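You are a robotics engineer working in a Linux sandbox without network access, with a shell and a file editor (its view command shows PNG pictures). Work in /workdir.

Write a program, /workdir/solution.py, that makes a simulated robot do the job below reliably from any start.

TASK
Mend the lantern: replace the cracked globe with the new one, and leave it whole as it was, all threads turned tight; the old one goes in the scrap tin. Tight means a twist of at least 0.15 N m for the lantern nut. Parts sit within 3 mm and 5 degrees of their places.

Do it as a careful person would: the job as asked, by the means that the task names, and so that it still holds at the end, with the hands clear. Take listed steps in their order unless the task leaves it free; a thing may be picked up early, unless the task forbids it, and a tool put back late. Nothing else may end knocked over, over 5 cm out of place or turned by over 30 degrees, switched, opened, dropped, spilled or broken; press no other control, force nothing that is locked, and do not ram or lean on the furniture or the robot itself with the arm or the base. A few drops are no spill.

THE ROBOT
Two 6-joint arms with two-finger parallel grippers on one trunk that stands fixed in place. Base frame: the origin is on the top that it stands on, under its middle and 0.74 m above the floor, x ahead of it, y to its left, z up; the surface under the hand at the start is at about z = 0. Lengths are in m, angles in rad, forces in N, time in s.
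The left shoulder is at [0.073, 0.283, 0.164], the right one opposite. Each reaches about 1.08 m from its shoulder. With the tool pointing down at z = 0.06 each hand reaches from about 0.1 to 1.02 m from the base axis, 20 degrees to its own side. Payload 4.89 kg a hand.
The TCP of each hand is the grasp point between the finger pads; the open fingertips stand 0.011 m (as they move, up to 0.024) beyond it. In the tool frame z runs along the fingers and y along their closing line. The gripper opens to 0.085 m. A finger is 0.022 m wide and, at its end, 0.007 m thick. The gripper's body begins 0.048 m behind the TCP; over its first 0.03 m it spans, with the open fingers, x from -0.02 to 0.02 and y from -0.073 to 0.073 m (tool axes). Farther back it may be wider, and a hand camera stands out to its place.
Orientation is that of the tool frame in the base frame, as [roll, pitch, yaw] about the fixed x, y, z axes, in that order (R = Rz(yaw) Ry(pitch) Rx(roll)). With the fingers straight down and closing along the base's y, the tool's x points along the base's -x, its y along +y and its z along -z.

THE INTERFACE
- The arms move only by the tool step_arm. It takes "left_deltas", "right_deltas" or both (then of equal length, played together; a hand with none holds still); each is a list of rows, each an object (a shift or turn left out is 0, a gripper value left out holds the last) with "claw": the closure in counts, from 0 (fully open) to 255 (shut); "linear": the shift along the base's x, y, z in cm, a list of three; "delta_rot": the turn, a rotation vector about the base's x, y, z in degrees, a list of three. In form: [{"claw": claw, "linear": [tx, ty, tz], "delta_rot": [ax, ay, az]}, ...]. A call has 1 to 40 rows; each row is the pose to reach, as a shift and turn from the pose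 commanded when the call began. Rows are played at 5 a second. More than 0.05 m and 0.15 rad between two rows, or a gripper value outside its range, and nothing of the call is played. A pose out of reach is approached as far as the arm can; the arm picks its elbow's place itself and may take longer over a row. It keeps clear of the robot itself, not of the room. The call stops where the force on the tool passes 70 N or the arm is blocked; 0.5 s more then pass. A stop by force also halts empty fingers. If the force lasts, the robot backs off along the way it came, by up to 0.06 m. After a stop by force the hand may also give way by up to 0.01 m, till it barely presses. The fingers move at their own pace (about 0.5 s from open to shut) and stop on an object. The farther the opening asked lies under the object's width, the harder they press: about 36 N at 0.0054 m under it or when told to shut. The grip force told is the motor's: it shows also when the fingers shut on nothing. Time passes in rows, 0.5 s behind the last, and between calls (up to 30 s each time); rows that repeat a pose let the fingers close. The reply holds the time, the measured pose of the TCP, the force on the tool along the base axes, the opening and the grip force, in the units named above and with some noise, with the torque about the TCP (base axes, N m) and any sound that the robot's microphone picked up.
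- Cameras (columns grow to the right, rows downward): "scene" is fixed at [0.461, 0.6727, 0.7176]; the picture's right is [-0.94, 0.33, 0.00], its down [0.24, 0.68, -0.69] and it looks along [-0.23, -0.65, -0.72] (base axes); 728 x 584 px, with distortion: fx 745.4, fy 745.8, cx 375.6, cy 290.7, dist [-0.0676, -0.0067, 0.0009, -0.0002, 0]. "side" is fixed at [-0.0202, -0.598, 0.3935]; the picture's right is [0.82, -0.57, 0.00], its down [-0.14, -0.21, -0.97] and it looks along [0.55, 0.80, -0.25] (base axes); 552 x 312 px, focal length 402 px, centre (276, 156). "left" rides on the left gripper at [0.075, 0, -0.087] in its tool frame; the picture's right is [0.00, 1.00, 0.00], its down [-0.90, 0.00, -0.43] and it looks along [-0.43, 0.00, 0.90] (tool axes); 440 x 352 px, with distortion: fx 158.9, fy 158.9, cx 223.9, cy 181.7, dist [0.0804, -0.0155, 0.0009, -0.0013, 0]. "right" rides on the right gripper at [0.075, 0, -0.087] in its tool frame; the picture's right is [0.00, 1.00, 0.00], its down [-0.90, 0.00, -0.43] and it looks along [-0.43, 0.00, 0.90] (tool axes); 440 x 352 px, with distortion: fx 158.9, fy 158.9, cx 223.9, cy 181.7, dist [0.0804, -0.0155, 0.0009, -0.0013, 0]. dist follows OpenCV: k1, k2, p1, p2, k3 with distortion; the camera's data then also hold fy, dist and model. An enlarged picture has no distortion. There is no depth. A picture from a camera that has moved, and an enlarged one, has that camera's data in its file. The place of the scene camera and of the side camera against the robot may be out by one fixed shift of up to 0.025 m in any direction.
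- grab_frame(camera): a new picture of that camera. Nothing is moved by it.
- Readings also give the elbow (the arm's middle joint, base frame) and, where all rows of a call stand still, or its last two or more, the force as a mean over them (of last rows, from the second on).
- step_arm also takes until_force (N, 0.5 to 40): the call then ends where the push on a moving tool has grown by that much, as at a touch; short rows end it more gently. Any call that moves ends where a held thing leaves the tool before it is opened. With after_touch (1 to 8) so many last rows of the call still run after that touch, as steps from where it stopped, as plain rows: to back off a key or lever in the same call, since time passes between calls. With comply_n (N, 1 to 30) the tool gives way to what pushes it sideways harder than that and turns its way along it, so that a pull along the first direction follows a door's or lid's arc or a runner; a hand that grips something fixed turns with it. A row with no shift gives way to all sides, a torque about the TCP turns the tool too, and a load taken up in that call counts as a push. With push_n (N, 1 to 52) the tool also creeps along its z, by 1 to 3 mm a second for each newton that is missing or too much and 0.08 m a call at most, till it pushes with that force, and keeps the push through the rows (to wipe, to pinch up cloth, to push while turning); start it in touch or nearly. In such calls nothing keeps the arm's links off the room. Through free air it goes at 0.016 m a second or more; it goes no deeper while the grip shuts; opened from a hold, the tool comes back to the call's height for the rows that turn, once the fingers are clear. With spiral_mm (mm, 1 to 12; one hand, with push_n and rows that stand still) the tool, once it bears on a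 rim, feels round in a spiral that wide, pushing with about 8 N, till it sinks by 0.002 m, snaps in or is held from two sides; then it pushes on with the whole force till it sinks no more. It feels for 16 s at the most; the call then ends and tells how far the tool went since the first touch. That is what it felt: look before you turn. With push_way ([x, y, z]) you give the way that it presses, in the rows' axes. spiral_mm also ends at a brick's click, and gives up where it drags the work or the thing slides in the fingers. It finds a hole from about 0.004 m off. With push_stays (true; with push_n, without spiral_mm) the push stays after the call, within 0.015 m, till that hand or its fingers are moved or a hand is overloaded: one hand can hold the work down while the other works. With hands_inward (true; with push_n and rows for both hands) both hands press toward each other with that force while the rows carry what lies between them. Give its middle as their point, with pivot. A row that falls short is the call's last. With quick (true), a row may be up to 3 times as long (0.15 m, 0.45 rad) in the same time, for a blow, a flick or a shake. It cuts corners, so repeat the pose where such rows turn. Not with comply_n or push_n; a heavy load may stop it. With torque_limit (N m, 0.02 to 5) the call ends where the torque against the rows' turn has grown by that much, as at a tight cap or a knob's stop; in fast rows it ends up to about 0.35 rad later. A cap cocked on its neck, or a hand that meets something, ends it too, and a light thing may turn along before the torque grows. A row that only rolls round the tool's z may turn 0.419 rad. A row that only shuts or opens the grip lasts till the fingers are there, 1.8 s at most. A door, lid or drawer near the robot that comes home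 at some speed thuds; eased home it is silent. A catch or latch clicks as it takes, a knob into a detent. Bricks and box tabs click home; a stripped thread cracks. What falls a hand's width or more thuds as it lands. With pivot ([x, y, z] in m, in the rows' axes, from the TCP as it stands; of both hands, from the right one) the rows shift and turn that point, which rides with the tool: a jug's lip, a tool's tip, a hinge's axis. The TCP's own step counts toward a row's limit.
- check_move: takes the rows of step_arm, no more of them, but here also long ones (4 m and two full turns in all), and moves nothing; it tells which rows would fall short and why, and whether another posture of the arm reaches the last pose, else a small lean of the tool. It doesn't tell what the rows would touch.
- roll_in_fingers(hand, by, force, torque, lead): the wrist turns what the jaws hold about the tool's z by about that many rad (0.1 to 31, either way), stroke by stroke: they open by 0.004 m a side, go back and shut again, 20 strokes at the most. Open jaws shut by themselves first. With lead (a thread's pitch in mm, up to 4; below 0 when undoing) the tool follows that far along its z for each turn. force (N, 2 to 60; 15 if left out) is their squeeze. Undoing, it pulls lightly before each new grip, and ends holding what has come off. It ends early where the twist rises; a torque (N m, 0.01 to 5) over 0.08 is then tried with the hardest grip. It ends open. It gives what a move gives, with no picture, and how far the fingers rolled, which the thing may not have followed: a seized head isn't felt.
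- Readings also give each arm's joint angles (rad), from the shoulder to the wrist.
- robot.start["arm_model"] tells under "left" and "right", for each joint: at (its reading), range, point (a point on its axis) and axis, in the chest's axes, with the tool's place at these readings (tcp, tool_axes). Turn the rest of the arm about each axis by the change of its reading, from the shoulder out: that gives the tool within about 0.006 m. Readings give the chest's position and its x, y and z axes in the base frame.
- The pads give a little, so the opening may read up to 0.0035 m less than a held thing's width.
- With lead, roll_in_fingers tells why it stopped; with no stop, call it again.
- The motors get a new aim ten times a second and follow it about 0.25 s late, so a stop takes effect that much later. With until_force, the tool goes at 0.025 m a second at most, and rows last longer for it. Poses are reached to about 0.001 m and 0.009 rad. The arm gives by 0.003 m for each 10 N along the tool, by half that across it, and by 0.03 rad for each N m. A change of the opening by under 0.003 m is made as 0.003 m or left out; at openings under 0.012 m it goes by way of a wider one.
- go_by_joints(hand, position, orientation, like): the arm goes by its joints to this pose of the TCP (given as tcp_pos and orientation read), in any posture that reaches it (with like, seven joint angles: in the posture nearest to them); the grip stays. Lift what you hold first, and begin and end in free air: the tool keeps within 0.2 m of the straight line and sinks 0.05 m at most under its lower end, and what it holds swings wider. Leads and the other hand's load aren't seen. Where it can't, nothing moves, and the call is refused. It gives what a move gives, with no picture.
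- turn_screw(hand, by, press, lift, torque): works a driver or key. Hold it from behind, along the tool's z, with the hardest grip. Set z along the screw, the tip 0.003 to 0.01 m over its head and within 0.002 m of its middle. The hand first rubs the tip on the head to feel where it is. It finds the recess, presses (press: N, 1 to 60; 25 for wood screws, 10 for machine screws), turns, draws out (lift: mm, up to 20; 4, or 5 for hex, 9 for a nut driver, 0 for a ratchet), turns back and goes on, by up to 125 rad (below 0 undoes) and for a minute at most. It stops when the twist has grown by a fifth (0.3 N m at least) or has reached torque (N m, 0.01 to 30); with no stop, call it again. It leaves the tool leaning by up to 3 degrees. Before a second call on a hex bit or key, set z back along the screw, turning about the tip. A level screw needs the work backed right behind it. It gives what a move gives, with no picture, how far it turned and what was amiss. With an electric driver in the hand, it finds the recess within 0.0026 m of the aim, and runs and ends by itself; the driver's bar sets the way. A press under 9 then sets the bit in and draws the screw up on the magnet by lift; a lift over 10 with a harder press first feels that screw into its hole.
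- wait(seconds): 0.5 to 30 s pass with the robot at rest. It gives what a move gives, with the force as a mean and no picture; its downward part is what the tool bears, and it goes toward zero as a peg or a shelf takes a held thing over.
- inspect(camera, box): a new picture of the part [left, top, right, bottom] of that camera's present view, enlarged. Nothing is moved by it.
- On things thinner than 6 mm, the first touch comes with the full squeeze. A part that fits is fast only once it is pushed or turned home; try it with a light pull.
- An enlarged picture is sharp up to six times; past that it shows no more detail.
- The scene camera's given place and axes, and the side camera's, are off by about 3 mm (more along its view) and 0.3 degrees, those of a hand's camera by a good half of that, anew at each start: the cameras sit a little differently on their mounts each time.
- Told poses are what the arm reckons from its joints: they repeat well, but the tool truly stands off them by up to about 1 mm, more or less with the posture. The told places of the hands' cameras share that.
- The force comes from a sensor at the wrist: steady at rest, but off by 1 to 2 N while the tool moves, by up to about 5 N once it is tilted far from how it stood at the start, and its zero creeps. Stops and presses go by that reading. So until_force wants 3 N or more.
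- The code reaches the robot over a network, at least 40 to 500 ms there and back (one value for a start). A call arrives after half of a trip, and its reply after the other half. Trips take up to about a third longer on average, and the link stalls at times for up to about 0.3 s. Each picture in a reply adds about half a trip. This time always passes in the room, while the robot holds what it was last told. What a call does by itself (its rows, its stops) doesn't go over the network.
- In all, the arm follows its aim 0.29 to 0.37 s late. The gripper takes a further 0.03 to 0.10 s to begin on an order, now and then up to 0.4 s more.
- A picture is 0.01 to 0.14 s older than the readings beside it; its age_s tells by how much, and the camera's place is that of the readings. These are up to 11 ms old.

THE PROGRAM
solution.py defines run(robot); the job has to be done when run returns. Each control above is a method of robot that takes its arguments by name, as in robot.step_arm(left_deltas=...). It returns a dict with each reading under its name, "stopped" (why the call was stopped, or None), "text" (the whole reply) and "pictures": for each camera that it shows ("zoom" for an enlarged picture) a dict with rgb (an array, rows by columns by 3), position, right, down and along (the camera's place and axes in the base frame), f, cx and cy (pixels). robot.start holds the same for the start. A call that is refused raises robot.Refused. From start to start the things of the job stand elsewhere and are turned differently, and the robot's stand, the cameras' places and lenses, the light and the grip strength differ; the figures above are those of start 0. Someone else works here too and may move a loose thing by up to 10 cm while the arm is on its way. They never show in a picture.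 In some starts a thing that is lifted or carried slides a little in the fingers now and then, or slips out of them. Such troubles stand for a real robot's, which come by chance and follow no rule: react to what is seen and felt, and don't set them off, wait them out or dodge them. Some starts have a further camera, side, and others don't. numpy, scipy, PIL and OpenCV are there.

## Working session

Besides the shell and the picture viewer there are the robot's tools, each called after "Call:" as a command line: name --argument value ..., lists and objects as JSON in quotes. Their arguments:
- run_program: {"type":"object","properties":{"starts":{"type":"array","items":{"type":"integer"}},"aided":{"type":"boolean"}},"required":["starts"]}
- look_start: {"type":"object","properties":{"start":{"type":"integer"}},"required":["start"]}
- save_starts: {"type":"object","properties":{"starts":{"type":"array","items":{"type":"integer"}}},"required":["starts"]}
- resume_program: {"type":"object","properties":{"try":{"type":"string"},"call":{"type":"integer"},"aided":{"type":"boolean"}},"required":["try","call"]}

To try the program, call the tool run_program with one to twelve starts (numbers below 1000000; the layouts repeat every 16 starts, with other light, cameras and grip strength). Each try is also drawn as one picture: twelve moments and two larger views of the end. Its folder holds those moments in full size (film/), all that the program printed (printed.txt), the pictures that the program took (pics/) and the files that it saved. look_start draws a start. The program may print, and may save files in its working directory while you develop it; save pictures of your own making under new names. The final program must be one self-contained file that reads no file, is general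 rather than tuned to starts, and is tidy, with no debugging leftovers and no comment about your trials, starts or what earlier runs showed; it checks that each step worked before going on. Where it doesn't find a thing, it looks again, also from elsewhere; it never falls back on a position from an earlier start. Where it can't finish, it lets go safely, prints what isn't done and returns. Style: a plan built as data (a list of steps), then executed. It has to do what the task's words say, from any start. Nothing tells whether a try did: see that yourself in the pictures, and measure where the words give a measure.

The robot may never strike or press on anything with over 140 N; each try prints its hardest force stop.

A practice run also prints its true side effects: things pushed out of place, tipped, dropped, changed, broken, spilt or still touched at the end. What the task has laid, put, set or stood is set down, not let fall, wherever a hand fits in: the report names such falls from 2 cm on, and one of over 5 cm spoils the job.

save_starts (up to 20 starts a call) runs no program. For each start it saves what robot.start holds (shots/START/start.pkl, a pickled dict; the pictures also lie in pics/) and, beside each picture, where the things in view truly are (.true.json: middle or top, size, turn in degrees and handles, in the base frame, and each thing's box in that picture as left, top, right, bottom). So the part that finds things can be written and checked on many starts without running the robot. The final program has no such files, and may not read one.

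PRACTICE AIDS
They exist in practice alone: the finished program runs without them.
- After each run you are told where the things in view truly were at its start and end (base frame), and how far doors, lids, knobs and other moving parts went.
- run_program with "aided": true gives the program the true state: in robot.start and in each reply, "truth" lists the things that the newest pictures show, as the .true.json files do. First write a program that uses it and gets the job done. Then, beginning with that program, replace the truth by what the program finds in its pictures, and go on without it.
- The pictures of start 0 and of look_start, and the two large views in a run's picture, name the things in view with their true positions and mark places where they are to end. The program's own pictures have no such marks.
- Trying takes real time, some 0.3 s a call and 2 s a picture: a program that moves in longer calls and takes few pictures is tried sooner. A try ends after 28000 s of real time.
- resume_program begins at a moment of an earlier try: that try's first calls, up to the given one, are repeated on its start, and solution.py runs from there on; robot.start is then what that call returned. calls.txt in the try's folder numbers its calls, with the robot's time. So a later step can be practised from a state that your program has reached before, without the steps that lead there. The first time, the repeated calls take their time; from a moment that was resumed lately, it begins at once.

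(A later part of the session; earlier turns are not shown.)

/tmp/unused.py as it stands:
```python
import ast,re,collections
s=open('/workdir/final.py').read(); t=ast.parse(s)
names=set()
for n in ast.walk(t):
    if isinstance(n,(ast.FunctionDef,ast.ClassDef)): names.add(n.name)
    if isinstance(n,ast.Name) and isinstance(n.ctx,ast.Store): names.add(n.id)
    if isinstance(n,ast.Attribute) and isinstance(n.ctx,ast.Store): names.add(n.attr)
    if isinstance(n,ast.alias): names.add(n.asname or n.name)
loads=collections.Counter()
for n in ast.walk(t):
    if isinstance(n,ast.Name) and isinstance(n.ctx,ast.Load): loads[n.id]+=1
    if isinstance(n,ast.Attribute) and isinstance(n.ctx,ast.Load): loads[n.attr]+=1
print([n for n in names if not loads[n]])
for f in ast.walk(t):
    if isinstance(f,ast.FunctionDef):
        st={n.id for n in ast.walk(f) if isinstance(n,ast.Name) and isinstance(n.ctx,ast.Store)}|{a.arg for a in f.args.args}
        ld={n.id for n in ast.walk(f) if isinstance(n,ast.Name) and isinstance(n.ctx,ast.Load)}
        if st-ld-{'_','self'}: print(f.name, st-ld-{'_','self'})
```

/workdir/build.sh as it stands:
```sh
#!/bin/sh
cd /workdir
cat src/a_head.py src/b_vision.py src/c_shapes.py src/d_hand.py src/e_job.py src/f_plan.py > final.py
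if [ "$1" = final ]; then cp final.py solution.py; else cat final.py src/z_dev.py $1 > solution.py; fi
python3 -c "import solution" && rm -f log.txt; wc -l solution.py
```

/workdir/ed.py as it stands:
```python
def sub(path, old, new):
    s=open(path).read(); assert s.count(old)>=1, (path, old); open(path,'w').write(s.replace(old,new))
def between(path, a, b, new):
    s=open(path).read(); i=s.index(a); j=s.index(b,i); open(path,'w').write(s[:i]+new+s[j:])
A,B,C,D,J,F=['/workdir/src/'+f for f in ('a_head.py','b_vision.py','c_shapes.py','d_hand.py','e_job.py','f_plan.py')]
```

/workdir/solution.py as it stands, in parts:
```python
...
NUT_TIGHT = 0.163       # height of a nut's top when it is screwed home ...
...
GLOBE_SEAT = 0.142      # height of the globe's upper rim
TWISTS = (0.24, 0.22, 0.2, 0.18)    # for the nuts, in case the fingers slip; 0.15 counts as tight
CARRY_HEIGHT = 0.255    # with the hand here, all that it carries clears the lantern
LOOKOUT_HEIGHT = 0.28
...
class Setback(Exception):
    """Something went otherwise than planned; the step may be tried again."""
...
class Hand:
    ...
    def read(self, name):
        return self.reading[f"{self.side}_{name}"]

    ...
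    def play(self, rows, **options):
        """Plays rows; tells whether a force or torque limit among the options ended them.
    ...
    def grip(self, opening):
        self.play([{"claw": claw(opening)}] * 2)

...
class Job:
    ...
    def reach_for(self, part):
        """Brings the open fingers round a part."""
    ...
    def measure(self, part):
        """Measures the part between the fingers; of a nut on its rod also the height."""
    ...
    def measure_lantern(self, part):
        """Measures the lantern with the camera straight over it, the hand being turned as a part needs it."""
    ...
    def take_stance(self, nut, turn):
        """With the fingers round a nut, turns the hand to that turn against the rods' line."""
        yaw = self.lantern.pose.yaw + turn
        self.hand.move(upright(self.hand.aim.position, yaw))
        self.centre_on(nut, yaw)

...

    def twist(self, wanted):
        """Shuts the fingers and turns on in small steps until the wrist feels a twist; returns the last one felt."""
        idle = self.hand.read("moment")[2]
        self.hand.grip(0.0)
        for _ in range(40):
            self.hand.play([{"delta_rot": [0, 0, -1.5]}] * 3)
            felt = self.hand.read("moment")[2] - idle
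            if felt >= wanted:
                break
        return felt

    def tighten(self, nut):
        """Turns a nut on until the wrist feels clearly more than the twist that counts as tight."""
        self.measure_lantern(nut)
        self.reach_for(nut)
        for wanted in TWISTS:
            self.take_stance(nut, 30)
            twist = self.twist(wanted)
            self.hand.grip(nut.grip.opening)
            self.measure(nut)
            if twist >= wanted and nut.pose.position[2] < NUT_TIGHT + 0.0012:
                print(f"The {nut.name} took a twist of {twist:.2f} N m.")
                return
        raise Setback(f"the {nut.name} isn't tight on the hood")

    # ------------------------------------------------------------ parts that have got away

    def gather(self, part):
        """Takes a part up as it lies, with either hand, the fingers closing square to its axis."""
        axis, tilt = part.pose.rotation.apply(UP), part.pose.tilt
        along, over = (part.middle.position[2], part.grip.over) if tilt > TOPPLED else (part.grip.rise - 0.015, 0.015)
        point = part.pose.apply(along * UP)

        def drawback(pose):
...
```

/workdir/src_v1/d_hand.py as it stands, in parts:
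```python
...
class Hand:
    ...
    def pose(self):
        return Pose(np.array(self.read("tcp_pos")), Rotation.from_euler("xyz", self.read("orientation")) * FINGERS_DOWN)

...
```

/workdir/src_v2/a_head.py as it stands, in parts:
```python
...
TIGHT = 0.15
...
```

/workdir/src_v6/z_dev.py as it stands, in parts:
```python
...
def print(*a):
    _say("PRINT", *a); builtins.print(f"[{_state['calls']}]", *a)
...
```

```bash
cd /workdir && python3 - <<'EOF'
from ed import *
sub(A,'''TWISTS = (0.24, 0.22, 0.2, 0.18)    # for the nuts, in case the fingers slip; 0.15 counts as tight
''','''TIGHT = 0.15            # the twist that counts as tight
LAST_TWISTS = (0.22, 0.2, 0.18)     # to end on; the lower ones are for fingers that slip
TWIST_SURPLUS = 0.2     # readings under load scatter, so their excess over TIGHT has to add up to this
''')
between(J,'    def twist(self, wanted):','    # ------------------------------------------------------------ parts that have got away','''    def twist(self, wanted):
        """Shuts the fingers and turns on in small steps; returns the twist on which it surely ended tight, or None."""
        idle, surplus = self.hand.read("moment")[2], 0.0
        self.hand.grip(0.0)
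        for _ in range(40):
            self.hand.play([{"delta_rot": [0, 0, -1.5]}] * 3)
            felt = self.hand.read("moment")[2] - idle
            surplus += max(felt - TIGHT, 0.0)
            if felt >= wanted and surplus >= TWIST_SURPLUS:
                return felt
        return None

    def tighten(self, nut):
        """Turns a nut on until the wrist feels clearly more than the twist that counts as tight."""
        self.measure_lantern(nut)
        self.reach_for(nut)
        for wanted in LAST_TWISTS:
            self.take_stance(nut, 30)
            twist = self.twist(wanted)
            self.hand.grip(nut.grip.opening)
            self.measure(nut)
            if twist and nut.pose.position[2] < NUT_TIGHT + 0.0012:
                print(f"The {nut.name} took a twist of {twist:.2f} N m.")
                return
        raise Setback(f"the {nut.name} isn't tight on the hood")

''')
EOF
./build.sh final && awk 'length > 120' solution.py; python3 /tmp/unused.py; grep -n "TWISTS\|TIGHT\b" solution.py | head -20; grep -n -i "open(\|pickle\|truth\|debug\|trial\|start [0-9]" solution.py
```

```text
1555 solution.py
['__init__', '__mul__', '_', 'run', 'score']
nut_edges {'eye'}
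hood_edges {'eye'}
globe_edges {'eye'}
tin_edges {'eye'}
tank_edges {'eye'}
matches {'score'}
20:NUT_TIGHT = 0.163       # height of a nut's top when it is screwed home ...
25:TIGHT = 0.15            # the twist that counts as tight
26:LAST_TWISTS = (0.22, 0.2, 0.18)     # to end on; the lower ones are for fingers that slip
27:TWIST_SURPLUS = 0.2     # readings under load scatter, so their excess over TIGHT has to add up to this
806:            Thing("first nut", NUT, ON_LANTERN, NUT_GRIP, upright([ROD_SPAN, 0, NUT_TIGHT])),
807:            Thing("second nut", NUT, ON_LANTERN, NUT_GRIP, upright([-ROD_SPAN, 0, NUT_TIGHT])),
1029:            view = self.hand.look(at_height(goal.position, NUT_TIGHT), 0.07)
1038:            apart = np.ravel([view.on_level(pixel, NUT_TIGHT)[:2] - places[number] for view, number, pixel in seen])
1309:        loosening = way > 0 and nut.pose.position[2] < NUT_TIGHT + 0.002
1347:        if nut.pose.position[2] > NUT_TIGHT + 0.0012:
1357:            surplus += max(felt - TIGHT, 0.0)
1366:        for wanted in LAST_TWISTS:
1371:            if twist and nut.pose.position[2] < NUT_TIGHT + 0.0012:
```

Call:
run_program --starts '[211,212,213,214,215,223]'

```text
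start 211: the program ran to its end; ended at 928 s after 445 calls; force stops 0; side effects: none; picture: runs/031_start211/film.png
truly, at the start (base frame, m): lantern tank middle [0.387, 0.215, 0.086], turned -105.0 degrees; globe middle [0.457, 0.345, 0.057], turned 139.0 degrees; lantern hood middle [0.387, 0.215, 0.17], turned -105.0 degrees; lantern nut middle [0.4, 0.262, 0.155], turned -105.0 degrees; lantern nut middle [0.375, 0.169, 0.155], turned -105.0 degrees; cracked globe middle [0.387, 0.215, 0.097], turned -105.0 degrees; scrap tin top [0.352, 0.013, 0.016], turned -14.0 degrees; scrap tin middle [0.352, 0.013, 0.025], turned -14.0 degrees; lantern leaflet middle [0.646, 0.052, 0.133], turned -91.0 degrees; lantern work board middle [0.355, 0.144, 0.006], turned -93.0 degrees
truly, at the end (base frame, m): lantern tank middle [0.387, 0.215, 0.086], turned -105.0 degrees; globe middle [0.387, 0.215, 0.097], turned 79.0 degrees; lantern hood middle [0.388, 0.215, 0.169], turned -105.0 degrees; lantern nut middle [0.399, 0.261, 0.155], turned -80.0 degrees; lantern nut middle [0.374, 0.169, 0.155], turned -79.0 degrees; cracked globe middle [0.352, 0.013, 0.061], turned -44.0 degrees; scrap tin top [0.352, 0.013, 0.016], turned -14.0 degrees; lantern leaflet middle [0.646, 0.052, 0.133], turned -91.0 degrees; scrap tin middle [0.352, 0.013, 0.025], turned -14.0 degrees; left sixth garden window middle [0.88, -0.069, 0.229], turned to 0.0 degrees (shut 0.0, open 70.0); right sixth garden window middle [0.88, -0.582, 0.229], turned to 0.0 degrees (shut 0.0, open 70.0)
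truly, parts that move: right sixth garden window turns from 0 (shut) to 70 (open) degrees: 0 at the start, 0 to 0 on the way, 0 at the end; left sixth garden window turns from 0 (shut) to 70 (open) degrees: 0 at the start, 0 to 0 on the way, 0 at the end
The first nut took a twist of 0.24 N m.
The second nut took a twist of 0.30 N m.
The lantern is mended.

start 212: the program ran to its end; ended at 1113 s after 429 calls; force stops 0; side effects: none; picture: runs/031_start212/film.png
truly, at the start (base frame, m): lantern tank middle [0.295, 0.047, 0.086], turned -103.0 degrees; globe middle [0.284, 0.181, 0.057], turned -59.0 degrees; lantern hood middle [0.295, 0.047, 0.17], turned -103.0 degrees; lantern nut middle [0.306, 0.094, 0.155], turned -103.0 degrees; lantern nut middle [0.284, 0.0, 0.155], turned -103.0 degrees; cracked globe middle [0.295, 0.047, 0.097], turned -103.0 degrees; scrap tin top [0.303, -0.163, 0.016], turned -125.0 degrees; lantern leaflet middle [0.586, -0.074, 0.133], turned -93.0 degrees; left sixth garden window middle [0.83, -0.219, 0.229], turned to 0.0 degrees (shut 0.0, open 70.0); right fifth garden window middle [0.83, 0.368, 0.229], turned to 0.0 degrees (shut 0.0, open 70.0); scrap tin middle [0.303, -0.163, 0.025], turned -125.0 degrees; lantern work board middle [0.307, -0.031, 0.006], turned -90.0 degrees
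truly, at the end (base frame, m): lantern tank middle [0.295, 0.047, 0.086], turned -103.0 degrees; globe middle [0.296, 0.047, 0.097], turned -118.0 degrees; lantern hood middle [0.296, 0.047, 0.169], turned -104.0 degrees; lantern nut middle [0.306, 0.094, 0.155], turned -166.0 degrees; lantern nut middle [0.284, 0.001, 0.155], turned -99.0 degrees; cracked globe middle [0.302, -0.165, 0.061], turned -45.0 degrees; scrap tin top [0.303, -0.163, 0.016], turned -125.0 degrees; lantern leaflet middle [0.586, -0.074, 0.133], turned -93.0 degrees; left sixth garden window middle [0.83, -0.219, 0.229], turned to 0.0 degrees (shut 0.0, open 70.0); scrap tin middle [0.303, -0.163, 0.025], turned -125.0 degrees
truly, parts that move: left sixth garden window turns from 0 (shut) to 70 (open) degrees: 0 at the start, 0 to 0 on the way, 0 at the end; right fifth garden window turns from 0 (shut) to 70 (open) degrees: 0 at the start, 0 to 0 on the way, 0 at the end
The first nut took a twist of 0.25 N m.
The second nut took a twist of 0.26 N m.
The lantern is mended.

start 213: the program ran to its end; ended at 1007 s after 479 calls; force stops 0; side effects: none; picture: runs/031_start213/film.png
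truly, at the start (base frame, m): lantern tank middle [0.354, 0.235, 0.086], turned -123.0 degrees; globe middle [0.353, 0.393, 0.057], turned -63.0 degrees; lantern hood middle [0.355, 0.235, 0.17], turned -123.0 degrees; lantern nut middle [0.38, 0.276, 0.155], turned -123.0 degrees; lantern nut middle [0.328, 0.195, 0.155], turned -123.0 degrees; cracked globe middle [0.353, 0.235, 0.097], turned -123.0 degrees; scrap tin top [0.384, -0.007, 0.016], turned -91.0 degrees; right fifth garden window middle [0.88, 0.618, 0.229], turned to 0.0 degrees (shut 0.0, open 70.0); right sixth garden window middle [0.88, -0.482, 0.229], turned to 0.0 degrees (shut 0.0, open 70.0)
truly, at the end (base frame, m): lantern tank middle [0.353, 0.235, 0.086], turned -123.0 degrees; globe middle [0.354, 0.234, 0.097], turned -141.0 degrees; lantern hood middle [0.353, 0.234, 0.169], turned -123.0 degrees; lantern nut middle [0.379, 0.275, 0.155], turned 56.0 degrees; lantern nut middle [0.327, 0.194, 0.155], turned 156.0 degrees; cracked globe middle [0.383, -0.008, 0.061], turned -46.0 degrees; scrap tin top [0.384, -0.007, 0.016], turned -91.0 degrees; left sixth garden window middle [0.88, 0.032, 0.229], turned to 0.0 degrees (shut 0.0, open 70.0); scrap tin middle [0.384, -0.007, 0.025], turned -91.0 degrees; right sixth garden window middle [0.88, -0.482, 0.229], turned to 0.0 degrees (shut 0.0, open 70.0); lantern leaflet middle [0.663, 0.207, 0.133], turned -92.0 degrees
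truly, parts that move: right fifth garden window turns from 0 (shut) to 70 (open) degrees: 0 at the start, 0 to 0 on the way, 0 at the end; right sixth garden window turns from 0 (shut) to 70 (open) degrees: 0 at the start, 0 to 0 on the way, 0 at the end; left sixth garden window turns from 0 (shut) to 70 (open) degrees: 0 at the start, 0 to 0 on the way, 0 at the end
Trying to put the hood aside: stopped in row 14 (left hand): the held thing left the tool.
Trying to set the second nut on its rod: stopped in row 4 (left hand): the held thing left the tool.
The first nut took a twist of 0.24 N m.
The second nut took a twist of 0.32 N m.
The lantern is mended.

start 214: the program ran to its end; ended at 1042 s after 449 calls; force stops 0; side effects: none; picture: runs/031_start214/film.png
truly, at the start (base frame, m): lantern tank middle [0.268, 0.025, 0.086], turned -82.0 degrees; globe middle [0.385, 0.15, 0.057], turned 85.0 degrees; lantern hood middle [0.268, 0.025, 0.17], turned -82.0 degrees; lantern nut middle [0.261, 0.073, 0.155], turned -82.0 degrees; lantern nut middle [0.275, -0.022, 0.155], turned -82.0 degrees; cracked globe middle [0.268, 0.025, 0.097], turned -82.0 degrees; scrap tin top [0.336, -0.153, 0.016], turned -90.0 degrees; lantern leaflet middle [0.594, 0.028, 0.133], turned -83.0 degrees; left sixth garden window middle [0.83, -0.119, 0.229], turned to 0.0 degrees (shut 0.0, open 70.0); scrap tin middle [0.336, -0.153, 0.025], turned -90.0 degrees; right fifth garden window middle [0.83, 0.468, 0.229], turned to 0.0 degrees (shut 0.0, open 70.0); lantern work board middle [0.315, 0.057, 0.006], turned -90.0 degrees
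truly, at the end (base frame, m): lantern tank middle [0.269, 0.027, 0.086], turned -82.0 degrees; globe middle [0.268, 0.027, 0.097], turned 48.0 degrees; lantern hood middle [0.269, 0.026, 0.169], turned -82.0 degrees; lantern nut middle [0.262, 0.074, 0.155], turned 138.0 degrees; lantern nut middle [0.275, -0.021, 0.155], turned -167.0 degrees; cracked globe middle [0.335, -0.153, 0.061], turned -45.0 degrees; scrap tin top [0.336, -0.153, 0.016], turned -90.0 degrees; left sixth garden window middle [0.83, -0.119, 0.229], turned to 0.0 degrees (shut 0.0, open 70.0); lantern leaflet middle [0.594, 0.028, 0.133], turned -83.0 degrees; scrap tin middle [0.336, -0.153, 0.025], turned -90.0 degrees; right sixth garden window middle [0.83, -0.632, 0.229], turned to 0.0 degrees (shut 0.0, open 70.0)
truly, parts that move: left sixth garden window turns from 0 (shut) to 70 (open) degrees: 0 at the start, 0 to 0 on the way, 0 at the end; right fifth garden window turns from 0 (shut) to 70 (open) degrees: 0 at the start, 0 to 0 on the way, 0 at the end; right sixth garden window turns from 0 (shut) to 70 (open) degrees: 0 at the start, 0 to 0 on the way, 0 at the end
The first nut took a twist of 0.26 N m.
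The second nut took a twist of 0.38 N m.
The lantern is mended.

start 215: the program ran to its end; ended at 1029 s after 464 calls; force stops 0; side effects: none; picture: runs/031_start215/film.png
truly, at the start (base frame, m): lantern tank middle [0.286, 0.122, 0.086], turned -106.0 degrees; globe middle [0.326, 0.256, 0.057], turned 73.0 degrees; lantern hood middle [0.286, 0.122, 0.17], turned -106.0 degrees; lantern nut middle [0.299, 0.168, 0.155], turned -106.0 degrees; lantern nut middle [0.272, 0.076, 0.155], turned -106.0 degrees; cracked globe middle [0.286, 0.122, 0.097], turned -106.0 degrees; scrap tin top [0.316, -0.108, 0.016], turned -92.0 degrees; right fifth garden window middle [0.83, 0.518, 0.229], turned to 0.0 degrees (shut 0.0, open 70.0); scrap tin middle [0.316, -0.108, 0.025], turned -92.0 degrees; lantern leaflet middle [0.569, 0.179, 0.133], turned -92.0 degrees; lantern work board middle [0.304, 0.103, 0.006], turned -92.0 degrees
truly, at the end (base frame, m): lantern tank middle [0.286, 0.122, 0.086], turned -106.0 degrees; globe middle [0.286, 0.123, 0.097], turned 57.0 degrees; lantern hood middle [0.286, 0.122, 0.169], turned -106.0 degrees; lantern nut middle [0.299, 0.169, 0.155], turned -171.0 degrees; lantern nut middle [0.273, 0.076, 0.155], turned -146.0 degrees; cracked globe middle [0.314, -0.113, 0.061], turned -45.0 degrees; scrap tin top [0.316, -0.108, 0.016], turned -92.0 degrees; right sixth garden window middle [0.83, -0.582, 0.229], turned to 0.0 degrees (shut 0.0, open 70.0); left sixth garden window middle [0.83, -0.069, 0.229], turned to 0.0 degrees (shut 0.0, open 70.0); scrap tin middle [0.316, -0.108, 0.025], turned -92.0 degrees
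truly, parts that move: right fifth garden window turns from 0 (shut) to 70 (open) degrees: 0 at the start, 0 to 0 on the way, 0 at the end; right sixth garden window turns from 0 (shut) to 70 (open) degrees: 0 at the start, 0 to 0 on the way, 0 at the end; left sixth garden window turns from 0 (shut) to 70 (open) degrees: 0 at the start, 0 to 0 on the way, 0 at the end
Trying to set the first nut on its rod: the first nut isn't between the fingers.
Trying to set the first nut on its rod: the first nut can't be taken from straight above.
The first nut took a twist of 0.35 N m.
The second nut took a twist of 0.24 N m.
The lantern is mended.

start 223: the program ran to its end; ended at 891 s after 441 calls; force stops 0; side effects: none; picture: runs/031_start223/film.png
truly, at the start (base frame, m): lantern tank middle [0.234, 0.197, 0.086], turned -86.0 degrees; globe middle [0.267, 0.328, 0.057], turned -169.0 degrees; lantern hood middle [0.234, 0.197, 0.17], turned -86.0 degrees; lantern nut middle [0.231, 0.245, 0.155], turned -86.0 degrees; lantern nut middle [0.238, 0.149, 0.155], turned -86.0 degrees; cracked globe middle [0.234, 0.197, 0.097], turned -86.0 degrees; scrap tin top [0.274, -0.037, 0.016], turned -92.0 degrees; left sixth garden window middle [0.78, -0.018, 0.229], turned to 0.0 degrees (shut 0.0, open 70.0); lantern leaflet middle [0.564, 0.191, 0.133], turned -90.0 degrees; right fifth garden window middle [0.78, 0.568, 0.229], turned to 0.0 degrees (shut 0.0, open 70.0); scrap tin middle [0.274, -0.037, 0.025], turned -92.0 degrees
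truly, at the end (base frame, m): lantern tank middle [0.235, 0.195, 0.086], turned -84.0 degrees; globe middle [0.235, 0.195, 0.097], turned 152.0 degrees; lantern hood middle [0.236, 0.195, 0.169], turned -84.0 degrees; lantern nut middle [0.23, 0.243, 0.155], turned -57.0 degrees; lantern nut middle [0.24, 0.147, 0.155], turned 35.0 degrees; cracked globe middle [0.274, -0.038, 0.061], turned -45.0 degrees; scrap tin top [0.274, -0.037, 0.016], turned -92.0 degrees; right sixth garden window middle [0.78, -0.532, 0.229], turned to 0.0 degrees (shut 0.0, open 70.0); left sixth garden window middle [0.78, -0.018, 0.229], turned to 0.0 degrees (shut 0.0, open 70.0); scrap tin middle [0.274, -0.037, 0.025], turned -92.0 degrees; lantern leaflet middle [0.564, 0.191, 0.133], turned -90.0 degrees
truly, parts that move: left sixth garden window turns from 0 (shut) to 70 (open) degrees: 0 at the start, 0 to 0 on the way, 0 at the end; right fifth garden window turns from 0 (shut) to 70 (open) degrees: 0 at the start, 0 to 0 on the way, 0 at the end; right sixth garden window turns from 0 (shut) to 70 (open) degrees: 0 at the start, 0 to 0 on the way, 0 at the end
The first nut took a twist of 0.22 N m.
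The second nut took a twist of 0.28 N m.
The lantern is mended.
```

View /workdir/runs/031_start215/film.png

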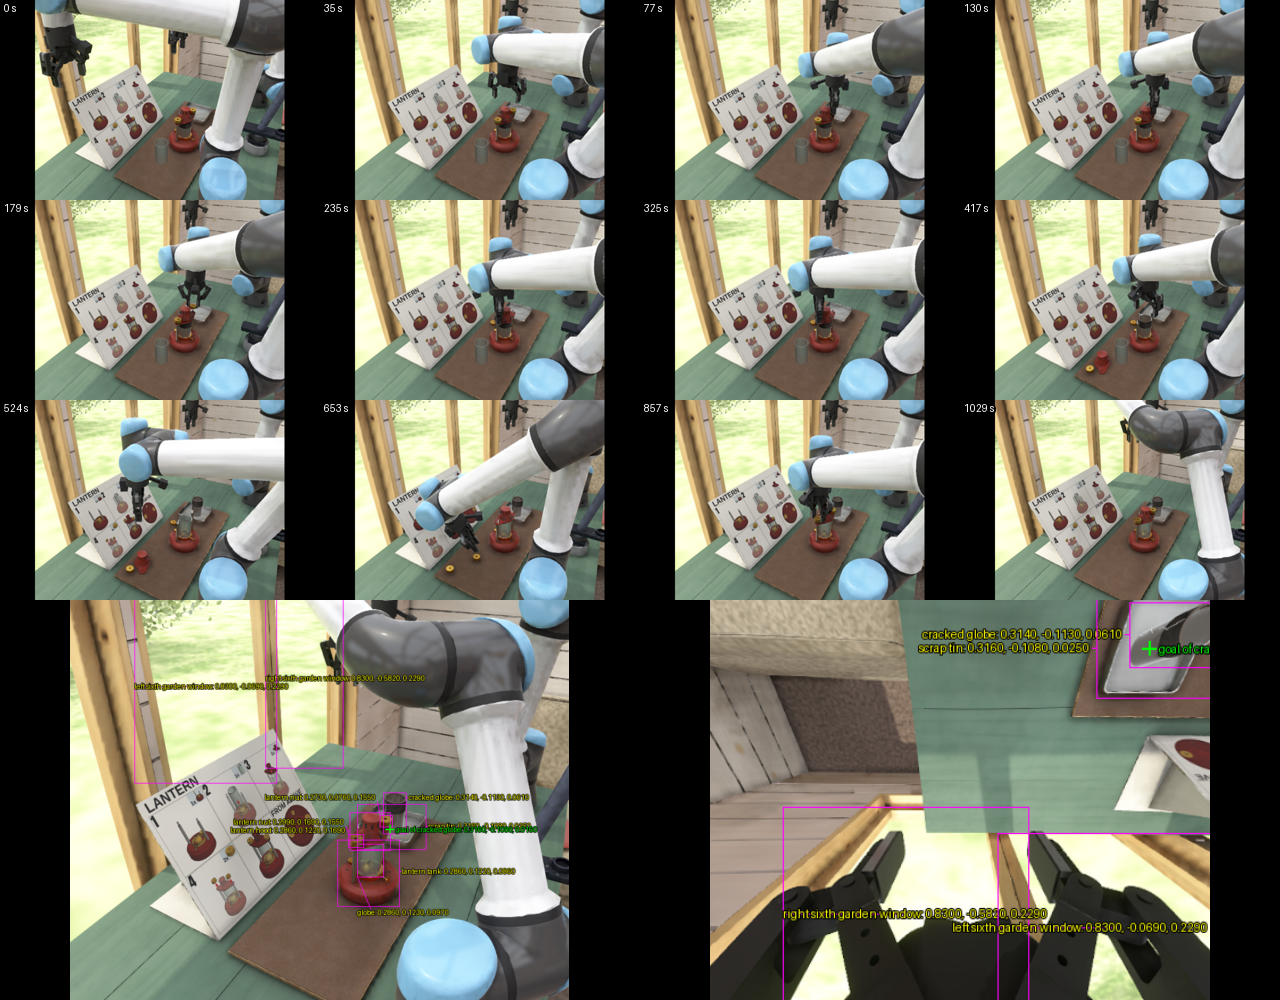

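View /workdir/runs/031_start213/film.png

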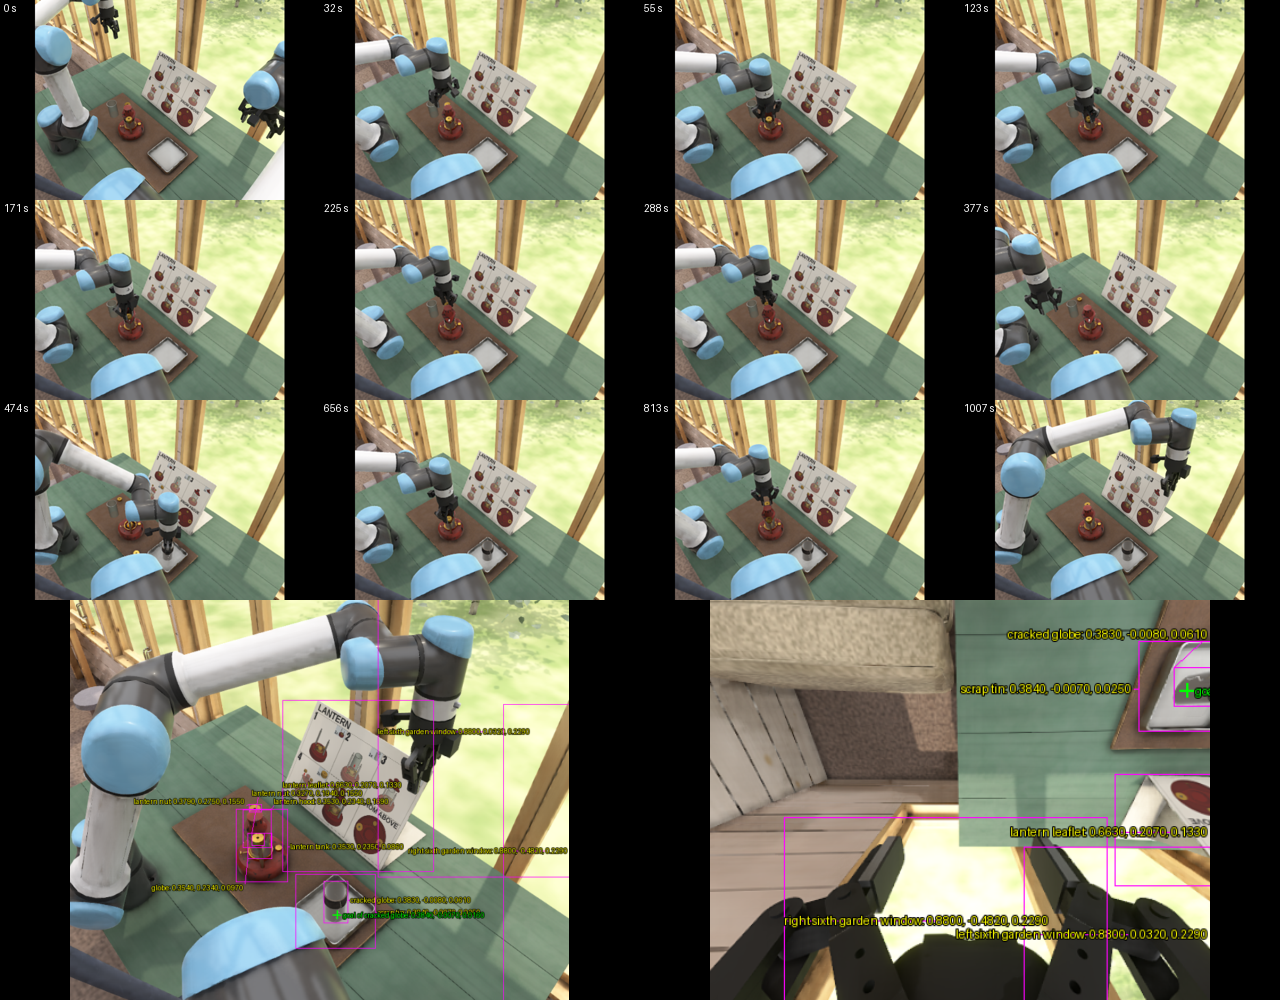

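```bash
cd /workdir && cp solution.py final_031.py && cmp solution.py runs/031_start215/solution.py && echo same
```

```text
same
```

```bash
cd /workdir && python3 - <<'EOF'
from PIL import Image, ImageChops
import glob
fs=sorted(glob.glob('runs/031_start215/film/*.png'))
a,b,c=[Image.open(fs[i]).convert('RGB').crop((60,100,380,380)).resize((480,420)) for i in (2,9,11)]
m=Image.new('RGB',(1440,420)); m.paste(b,(0,0)); m.paste(c,(480,0)); m.paste(ImageChops.difference(a,c).point(lambda v:min(255,3*v)),(960,0)); m.save('pics/leaf215.png')
EOF
```

```text
(no output)
```

View /workdir/pics/leaf215.png

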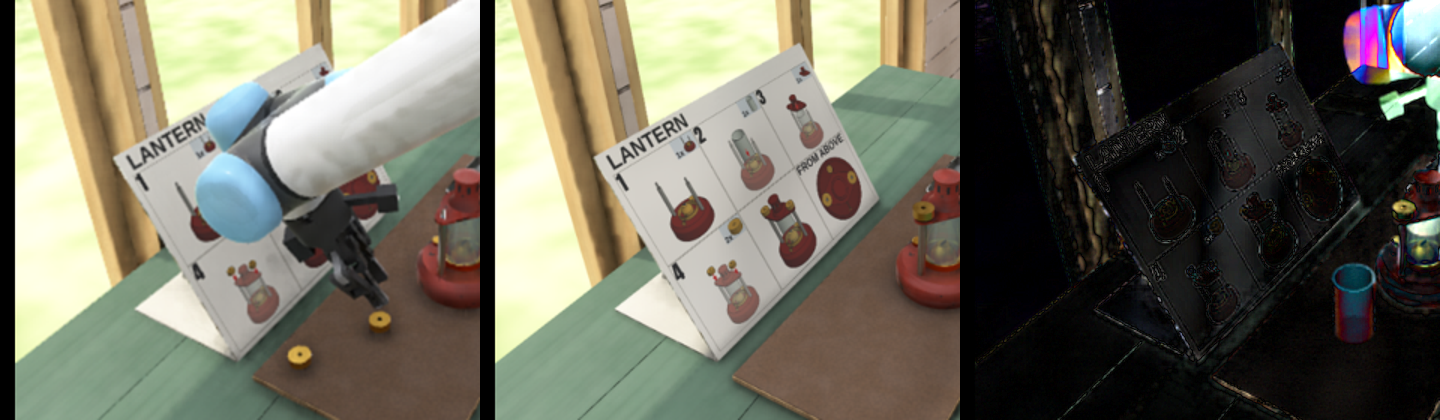

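Call:
run_program --starts '[4312,77721,5002,90011,31340,600013]'

```text
start 4312: the program ran to its end; ended at 898 s after 440 calls; force stops 0; side effects: none; picture: runs/032_start4312/film.png
truly, at the start (base frame, m): lantern tank middle [0.385, 0.051, 0.086], turned -110.0 degrees; globe middle [0.455, 0.203, 0.057], turned 18.0 degrees; lantern hood middle [0.385, 0.051, 0.17], turned -110.0 degrees; lantern nut middle [0.401, 0.096, 0.155], turned -110.0 degrees; lantern nut middle [0.369, 0.006, 0.155], turned -110.0 degrees; cracked globe middle [0.385, 0.051, 0.097], turned -110.0 degrees; scrap tin top [0.384, -0.208, 0.016], turned -90.0 degrees; lantern leaflet middle [0.626, -0.003, 0.133], turned -93.0 degrees; left sixth garden window middle [0.88, -0.169, 0.229], turned to 0.0 degrees (shut 0.0, open 70.0); scrap tin middle [0.384, -0.208, 0.025], turned -90.0 degrees; lantern work board middle [0.362, 0.002, 0.006], turned -90.0 degrees
truly, at the end (base frame, m): lantern tank middle [0.385, 0.051, 0.086], turned -109.0 degrees; globe middle [0.386, 0.051, 0.097], turned -46.0 degrees; lantern hood middle [0.386, 0.051, 0.169], turned -110.0 degrees; lantern nut middle [0.401, 0.096, 0.155], turned 117.0 degrees; lantern nut middle [0.369, 0.005, 0.155], turned -172.0 degrees; cracked globe middle [0.383, -0.206, 0.061], turned -45.0 degrees; scrap tin top [0.384, -0.208, 0.016], turned -90.0 degrees; scrap tin middle [0.384, -0.208, 0.025], turned -90.0 degrees; lantern leaflet middle [0.626, -0.003, 0.133], turned -93.0 degrees; left sixth garden window middle [0.88, -0.169, 0.229], turned to 0.0 degrees (shut 0.0, open 70.0); lantern work board middle [0.362, 0.002, 0.006], turned -90.0 degrees
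truly, parts that move: left sixth garden window turns from 0 (shut) to 70 (open) degrees: 0 at the start, 0 to 0 on the way, 0 at the end
The first nut took a twist of 0.22 N m.
The second nut took a twist of 0.31 N m.
The lantern is mended.

start 77721: the program ran to its end; ended at 978 s after 473 calls; force stops 0; side effects: none; picture: runs/032_start77721/film.png
truly, at the start (base frame, m): lantern tank middle [0.28, 0.09, 0.086], turned -75.0 degrees; globe middle [0.418, 0.149, 0.057], turned -121.0 degrees; lantern hood middle [0.28, 0.09, 0.17], turned -75.0 degrees; lantern nut middle [0.268, 0.137, 0.155], turned -75.0 degrees; lantern nut middle [0.293, 0.044, 0.155], turned -75.0 degrees; cracked globe middle [0.28, 0.09, 0.097], turned -75.0 degrees; scrap tin top [0.335, -0.12, 0.016], turned -89.0 degrees; left sixth garden window middle [0.83, -0.118, 0.229], turned to 0.0 degrees (shut 0.0, open 70.0); lantern leaflet middle [0.595, 0.075, 0.133], turned -82.0 degrees; right fifth garden window middle [0.83, 0.468, 0.229], turned to 0.0 degrees (shut 0.0, open 70.0); scrap tin middle [0.335, -0.12, 0.025], turned -89.0 degrees
truly, at the end (base frame, m): lantern tank middle [0.28, 0.091, 0.086], turned -75.0 degrees; globe middle [0.28, 0.09, 0.097], turned -151.0 degrees; lantern hood middle [0.28, 0.09, 0.169], turned -75.0 degrees; lantern nut middle [0.267, 0.137, 0.155], turned -170.0 degrees; lantern nut middle [0.292, 0.045, 0.155], turned -80.0 degrees; cracked globe middle [0.334, -0.121, 0.061], turned -45.0 degrees; scrap tin top [0.335, -0.12, 0.016], turned -89.0 degrees; left sixth garden window middle [0.83, -0.118, 0.229], turned to 0.0 degrees (shut 0.0, open 70.0); lantern leaflet middle [0.595, 0.075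, 0.133], turned -82.0 degrees; scrap tin middle [0.335, -0.12, 0.025], turned -89.0 degrees; right sixth garden window middle [0.83, -0.632, 0.229], turned to 0.0 degrees (shut 0.0, open 70.0)
truly, parts that move: left sixth garden window turns from 0 (shut) to 70 (open) degrees: 0 at the start, 0 to 0 on the way, 0 at the end; right fifth garden window turns from 0 (shut) to 70 (open) degrees: 0 at the start, 0 to 0 on the way, 0 at the end; right sixth garden window turns from 0 (shut) to 70 (open) degrees: 0 at the start, 0 to 0 on the way, 0 at the end
Trying to set the first nut on its rod: stopped in row 8 (left hand): the held thing left the tool.
Trying to set the first nut on its rod: the first nut isn't between the fingers.
The first nut took a twist of 0.28 N m.
The second nut took a twist of 0.29 N m.
The lantern is mended.

start 5002: the program ran to its end; ended at 899 s after 425 calls; force stops 0; side effects: none; picture: runs/032_start5002/film.png
truly, at the start (base frame, m): lantern tank middle [0.309, 0.091, 0.086], turned -120.0 degrees; globe middle [0.441, 0.058, 0.057], turned -94.0 degrees; lantern hood middle [0.309, 0.091, 0.17], turned -120.0 degrees; lantern nut middle [0.333, 0.133, 0.155], turned -120.0 degrees; lantern nut middle [0.285, 0.049, 0.155], turned -120.0 degrees; cracked globe middle [0.309, 0.091, 0.097], turned -120.0 degrees; scrap tin top [0.375, -0.112, 0.016], turned -90.0 degrees; lantern leaflet middle [0.625, 0.015, 0.133], turned -90.0 degrees; scrap tin middle [0.375, -0.112, 0.025], turned -90.0 degrees; lantern work board middle [0.356, 0.098, 0.006], turned -90.0 degrees
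truly, at the end (base frame, m): lantern tank middle [0.309, 0.091, 0.086], turned -120.0 degrees; globe middle [0.308, 0.092, 0.097], turned -169.0 degrees; lantern hood middle [0.309, 0.091, 0.169], turned -120.0 degrees; lantern nut middle [0.333, 0.133, 0.155], turned -92.0 degrees; lantern nut middle [0.285, 0.05, 0.155], turned -153.0 degrees; cracked globe middle [0.374, -0.113, 0.061], turned -49.0 degrees; scrap tin top [0.375, -0.112, 0.016], turned -90.0 degrees; lantern leaflet middle [0.625, 0.015, 0.133], turned -90.0 degrees; left sixth garden window middle [0.88, -0.068, 0.229], turned to 0.0 degrees (shut 0.0, open 70.0); scrap tin middle [0.375, -0.112, 0.025], turned -90.0 degrees; right sixth garden window middle [0.88, -0.582, 0.229], turned to 0.0 degrees (shut 0.0, open 70.0)
truly, parts that move: right sixth garden window turns from 0 (shut) to 70 (open) degrees: 0 at the start, 0 to 0 on the way, 0 at the end; left sixth garden window turns from 0 (shut) to 70 (open) degrees: 0 at the start, 0 to 0 on the way, 0 at the end
The first nut took a twist of 0.27 N m.
The second nut took a twist of 0.27 N m.
The lantern is mended.

start 90011: the program ran to its end; ended at 1173 s after 563 calls; force stops 0; side effects: none; picture: runs/032_start90011/film.png
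truly, at the start (base frame, m): lantern tank middle [0.274, -0.025, 0.086], turned -60.0 degrees; globe middle [0.309, 0.2, 0.057], turned -20.0 degrees; lantern hood middle [0.274, -0.025, 0.17], turned -60.0 degrees; lantern nut middle [0.25, 0.016, 0.155], turned -60.0 degrees; lantern nut middle [0.298, -0.067, 0.155], turned -60.0 degrees; cracked globe middle [0.274, -0.025, 0.097], turned -60.0 degrees; scrap tin top [0.33, -0.24, 0.016], turned -90.0 degrees; left sixth garden window middle [0.83, -0.219, 0.229], turned to 0.0 degrees (shut 0.0, open 70.0); lantern leaflet middle [0.601, 0.02, 0.133], turned -93.0 degrees; scrap tin middle [0.33, -0.24, 0.025], turned -90.0 degrees; right fifth garden window middle [0.83, 0.368, 0.229], turned to 0.0 degrees (shut 0.0, open 70.0); lantern work board middle [0.31, -0.03, 0.006], turned -90.0 degrees
truly, at the end (base frame, m): lantern tank middle [0.273, -0.024, 0.086], turned -60.0 degrees; globe middle [0.273, -0.024, 0.097], turned -35.0 degrees; lantern hood middle [0.273, -0.025, 0.169], turned -59.0 degrees; lantern nut middle [0.249, 0.017, 0.155], turned -144.0 degrees; lantern nut middle [0.298, -0.065, 0.155], turned -32.0 degrees; cracked globe middle [0.329, -0.24, 0.061], turned -44.0 degrees; scrap tin top [0.33, -0.24, 0.016], turned -90.0 degrees; left sixth garden window middle [0.83, -0.219, 0.229], turned to 0.0 degrees (shut 0.0, open 70.0); scrap tin middle [0.33, -0.24, 0.025], turned -90.0 degrees; lantern leaflet middle [0.603, 0.02, 0.133], turned -93.0 degrees; lantern work board middle [0.31, -0.03, 0.006], turned -90.0 degrees
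truly, parts that move: left sixth garden window turns from 0 (shut) to 70 (open) degrees: 0 at the start, 0 to 0 on the way, 0 at the end; right fifth garden window turns from 0 (shut) to 70 (open) degrees: 0 at the start, 0 to 0 on the way, 0 at the end
Trying to put the second nut aside: stopped in row 7 (left hand): the held thing left the tool.
Trying to put the second nut aside: stopped in row 10 (left hand): the held thing left the tool.
Trying to put the second nut aside: the fingers met something on their way to the second nut.
Trying to put the second nut aside: the fingers met something on their way to the second nut.
Trying to put the second nut aside: the fingers met something on their way to the second nut.
Trying to set the first nut on its rod: the first nut isn't between the fingers.
The first nut took a twist of 0.26 N m.
The second nut took a twist of 0.28 N m.
The lantern is mended.

start 31340: the program ran to its end; ended at 974 s after 418 calls; force stops 0; side effects: none; picture: runs/032_start31340/film.png
truly, at the start (base frame, m): lantern tank middle [0.325, 0.197, 0.086], turned -66.0 degrees; globe middle [0.369, 0.339, 0.057], turned 63.0 degrees; lantern hood middle [0.325, 0.197, 0.17], turned -66.0 degrees; lantern nut middle [0.306, 0.241, 0.155], turned -66.0 degrees; lantern nut middle [0.345, 0.153, 0.155], turned -66.0 degrees; cracked globe middle [0.325, 0.197, 0.097], turned -66.0 degrees; scrap tin top [0.374, -0.031, 0.016], turned -92.0 degrees; scrap tin middle [0.374, -0.031, 0.025], turned -92.0 degrees
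truly, at the end (base frame, m): lantern tank middle [0.325, 0.197, 0.086], turned -66.0 degrees; globe middle [0.325, 0.197, 0.097], turned 41.0 degrees; lantern hood middle [0.325, 0.197, 0.169], turned -66.0 degrees; lantern nut middle [0.306, 0.241, 0.155], turned 29.0 degrees; lantern nut middle [0.344, 0.153, 0.155], turned -116.0 degrees; cracked globe middle [0.374, -0.031, 0.061], turned -45.0 degrees; scrap tin top [0.374, -0.031, 0.016], turned -92.0 degrees; left sixth garden window middle [0.88, -0.018, 0.229], turned to 0.0 degrees (shut 0.0, open 70.0); lantern leaflet middle [0.644, 0.181, 0.133], turned -94.0 degrees; scrap tin middle [0.374, -0.031, 0.025], turned -92.0 degrees; right sixth garden window middle [0.88, -0.532, 0.229], turned to 0.0 degrees (shut 0.0, open 70.0)
truly, parts that move: right sixth garden window turns from 0 (shut) to 70 (open) degrees: 0 at the start, 0 to 0 on the way, 0 at the end; left sixth garden window turns from 0 (shut) to 70 (open) degrees: 0 at the start, 0 to 0 on the way, 0 at the end
The first nut took a twist of 0.36 N m.
The second nut took a twist of 0.30 N m.
The lantern is mended.

start 600013: the program ran to its end; ended at 926 s after 429 calls; force stops 0; side effects: none; picture: runs/032_start600013/film.png
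truly, at the start (base frame, m): lantern tank middle [0.336, 0.108, 0.086], turned -55.0 degrees; globe middle [0.372, 0.265, 0.057], turned -75.0 degrees; lantern hood middle [0.336, 0.108, 0.17], turned -55.0 degrees; lantern nut middle [0.309, 0.148, 0.155], turned -55.0 degrees; lantern nut middle [0.363, 0.069, 0.155], turned -55.0 degrees; cracked globe middle [0.336, 0.108, 0.097], turned -55.0 degrees; scrap tin top [0.368, -0.105, 0.016], turned -92.0 degrees; scrap tin middle [0.368, -0.105, 0.025], turned -92.0 degrees; right fifth garden window middle [0.88, 0.518, 0.229], turned to 0.0 degrees (shut 0.0, open 70.0); lantern leaflet middle [0.65, 0.148, 0.133], turned -84.0 degrees; left sixth garden window middle [0.88, -0.069, 0.229], turned to 0.0 degrees (shut 0.0, open 70.0); lantern work board middle [0.357, 0.106, 0.006], turned -92.0 degrees
truly, at the end (base frame, m): lantern tank middle [0.335, 0.109, 0.086], turned -55.0 degrees; globe middle [0.336, 0.108, 0.097], turned -85.0 degrees; lantern hood middle [0.336, 0.109, 0.169], turned -55.0 degrees; lantern nut middle [0.308, 0.148, 0.155], turned -30.0 degrees; lantern nut middle [0.362, 0.07, 0.155], turned -6.0 degrees; cracked globe middle [0.368, -0.105, 0.061], turned -44.0 degrees; scrap tin top [0.368, -0.105, 0.016], turned -92.0 degrees; left sixth garden window middle [0.88, -0.069, 0.229], turned to 0.0 degrees (shut 0.0, open 70.0); scrap tin middle [0.368, -0.105, 0.025], turned -92.0 degrees; right sixth garden window middle [0.88, -0.582, 0.229], turned to 0.0 degrees (shut 0.0, open 70.0); lantern leaflet middle [0.65, 0.148, 0.133], turned -84.0 degrees
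truly, parts that move: right fifth garden window turns from 0 (shut) to 70 (open) degrees: 0 at the start, 0 to 0 on the way, 0 at the end; left sixth garden window turns from 0 (shut) to 70 (open) degrees: 0 at the start, 0 to 0 on the way, 0 at the end; right sixth garden window turns from 0 (shut) to 70 (open) degrees: 0 at the start, 0 to 0 on the way, 0 at the end
The first nut took a twist of 0.27 N m.
The second nut took a twist of 0.28 N m.
The lantern is mended.
```

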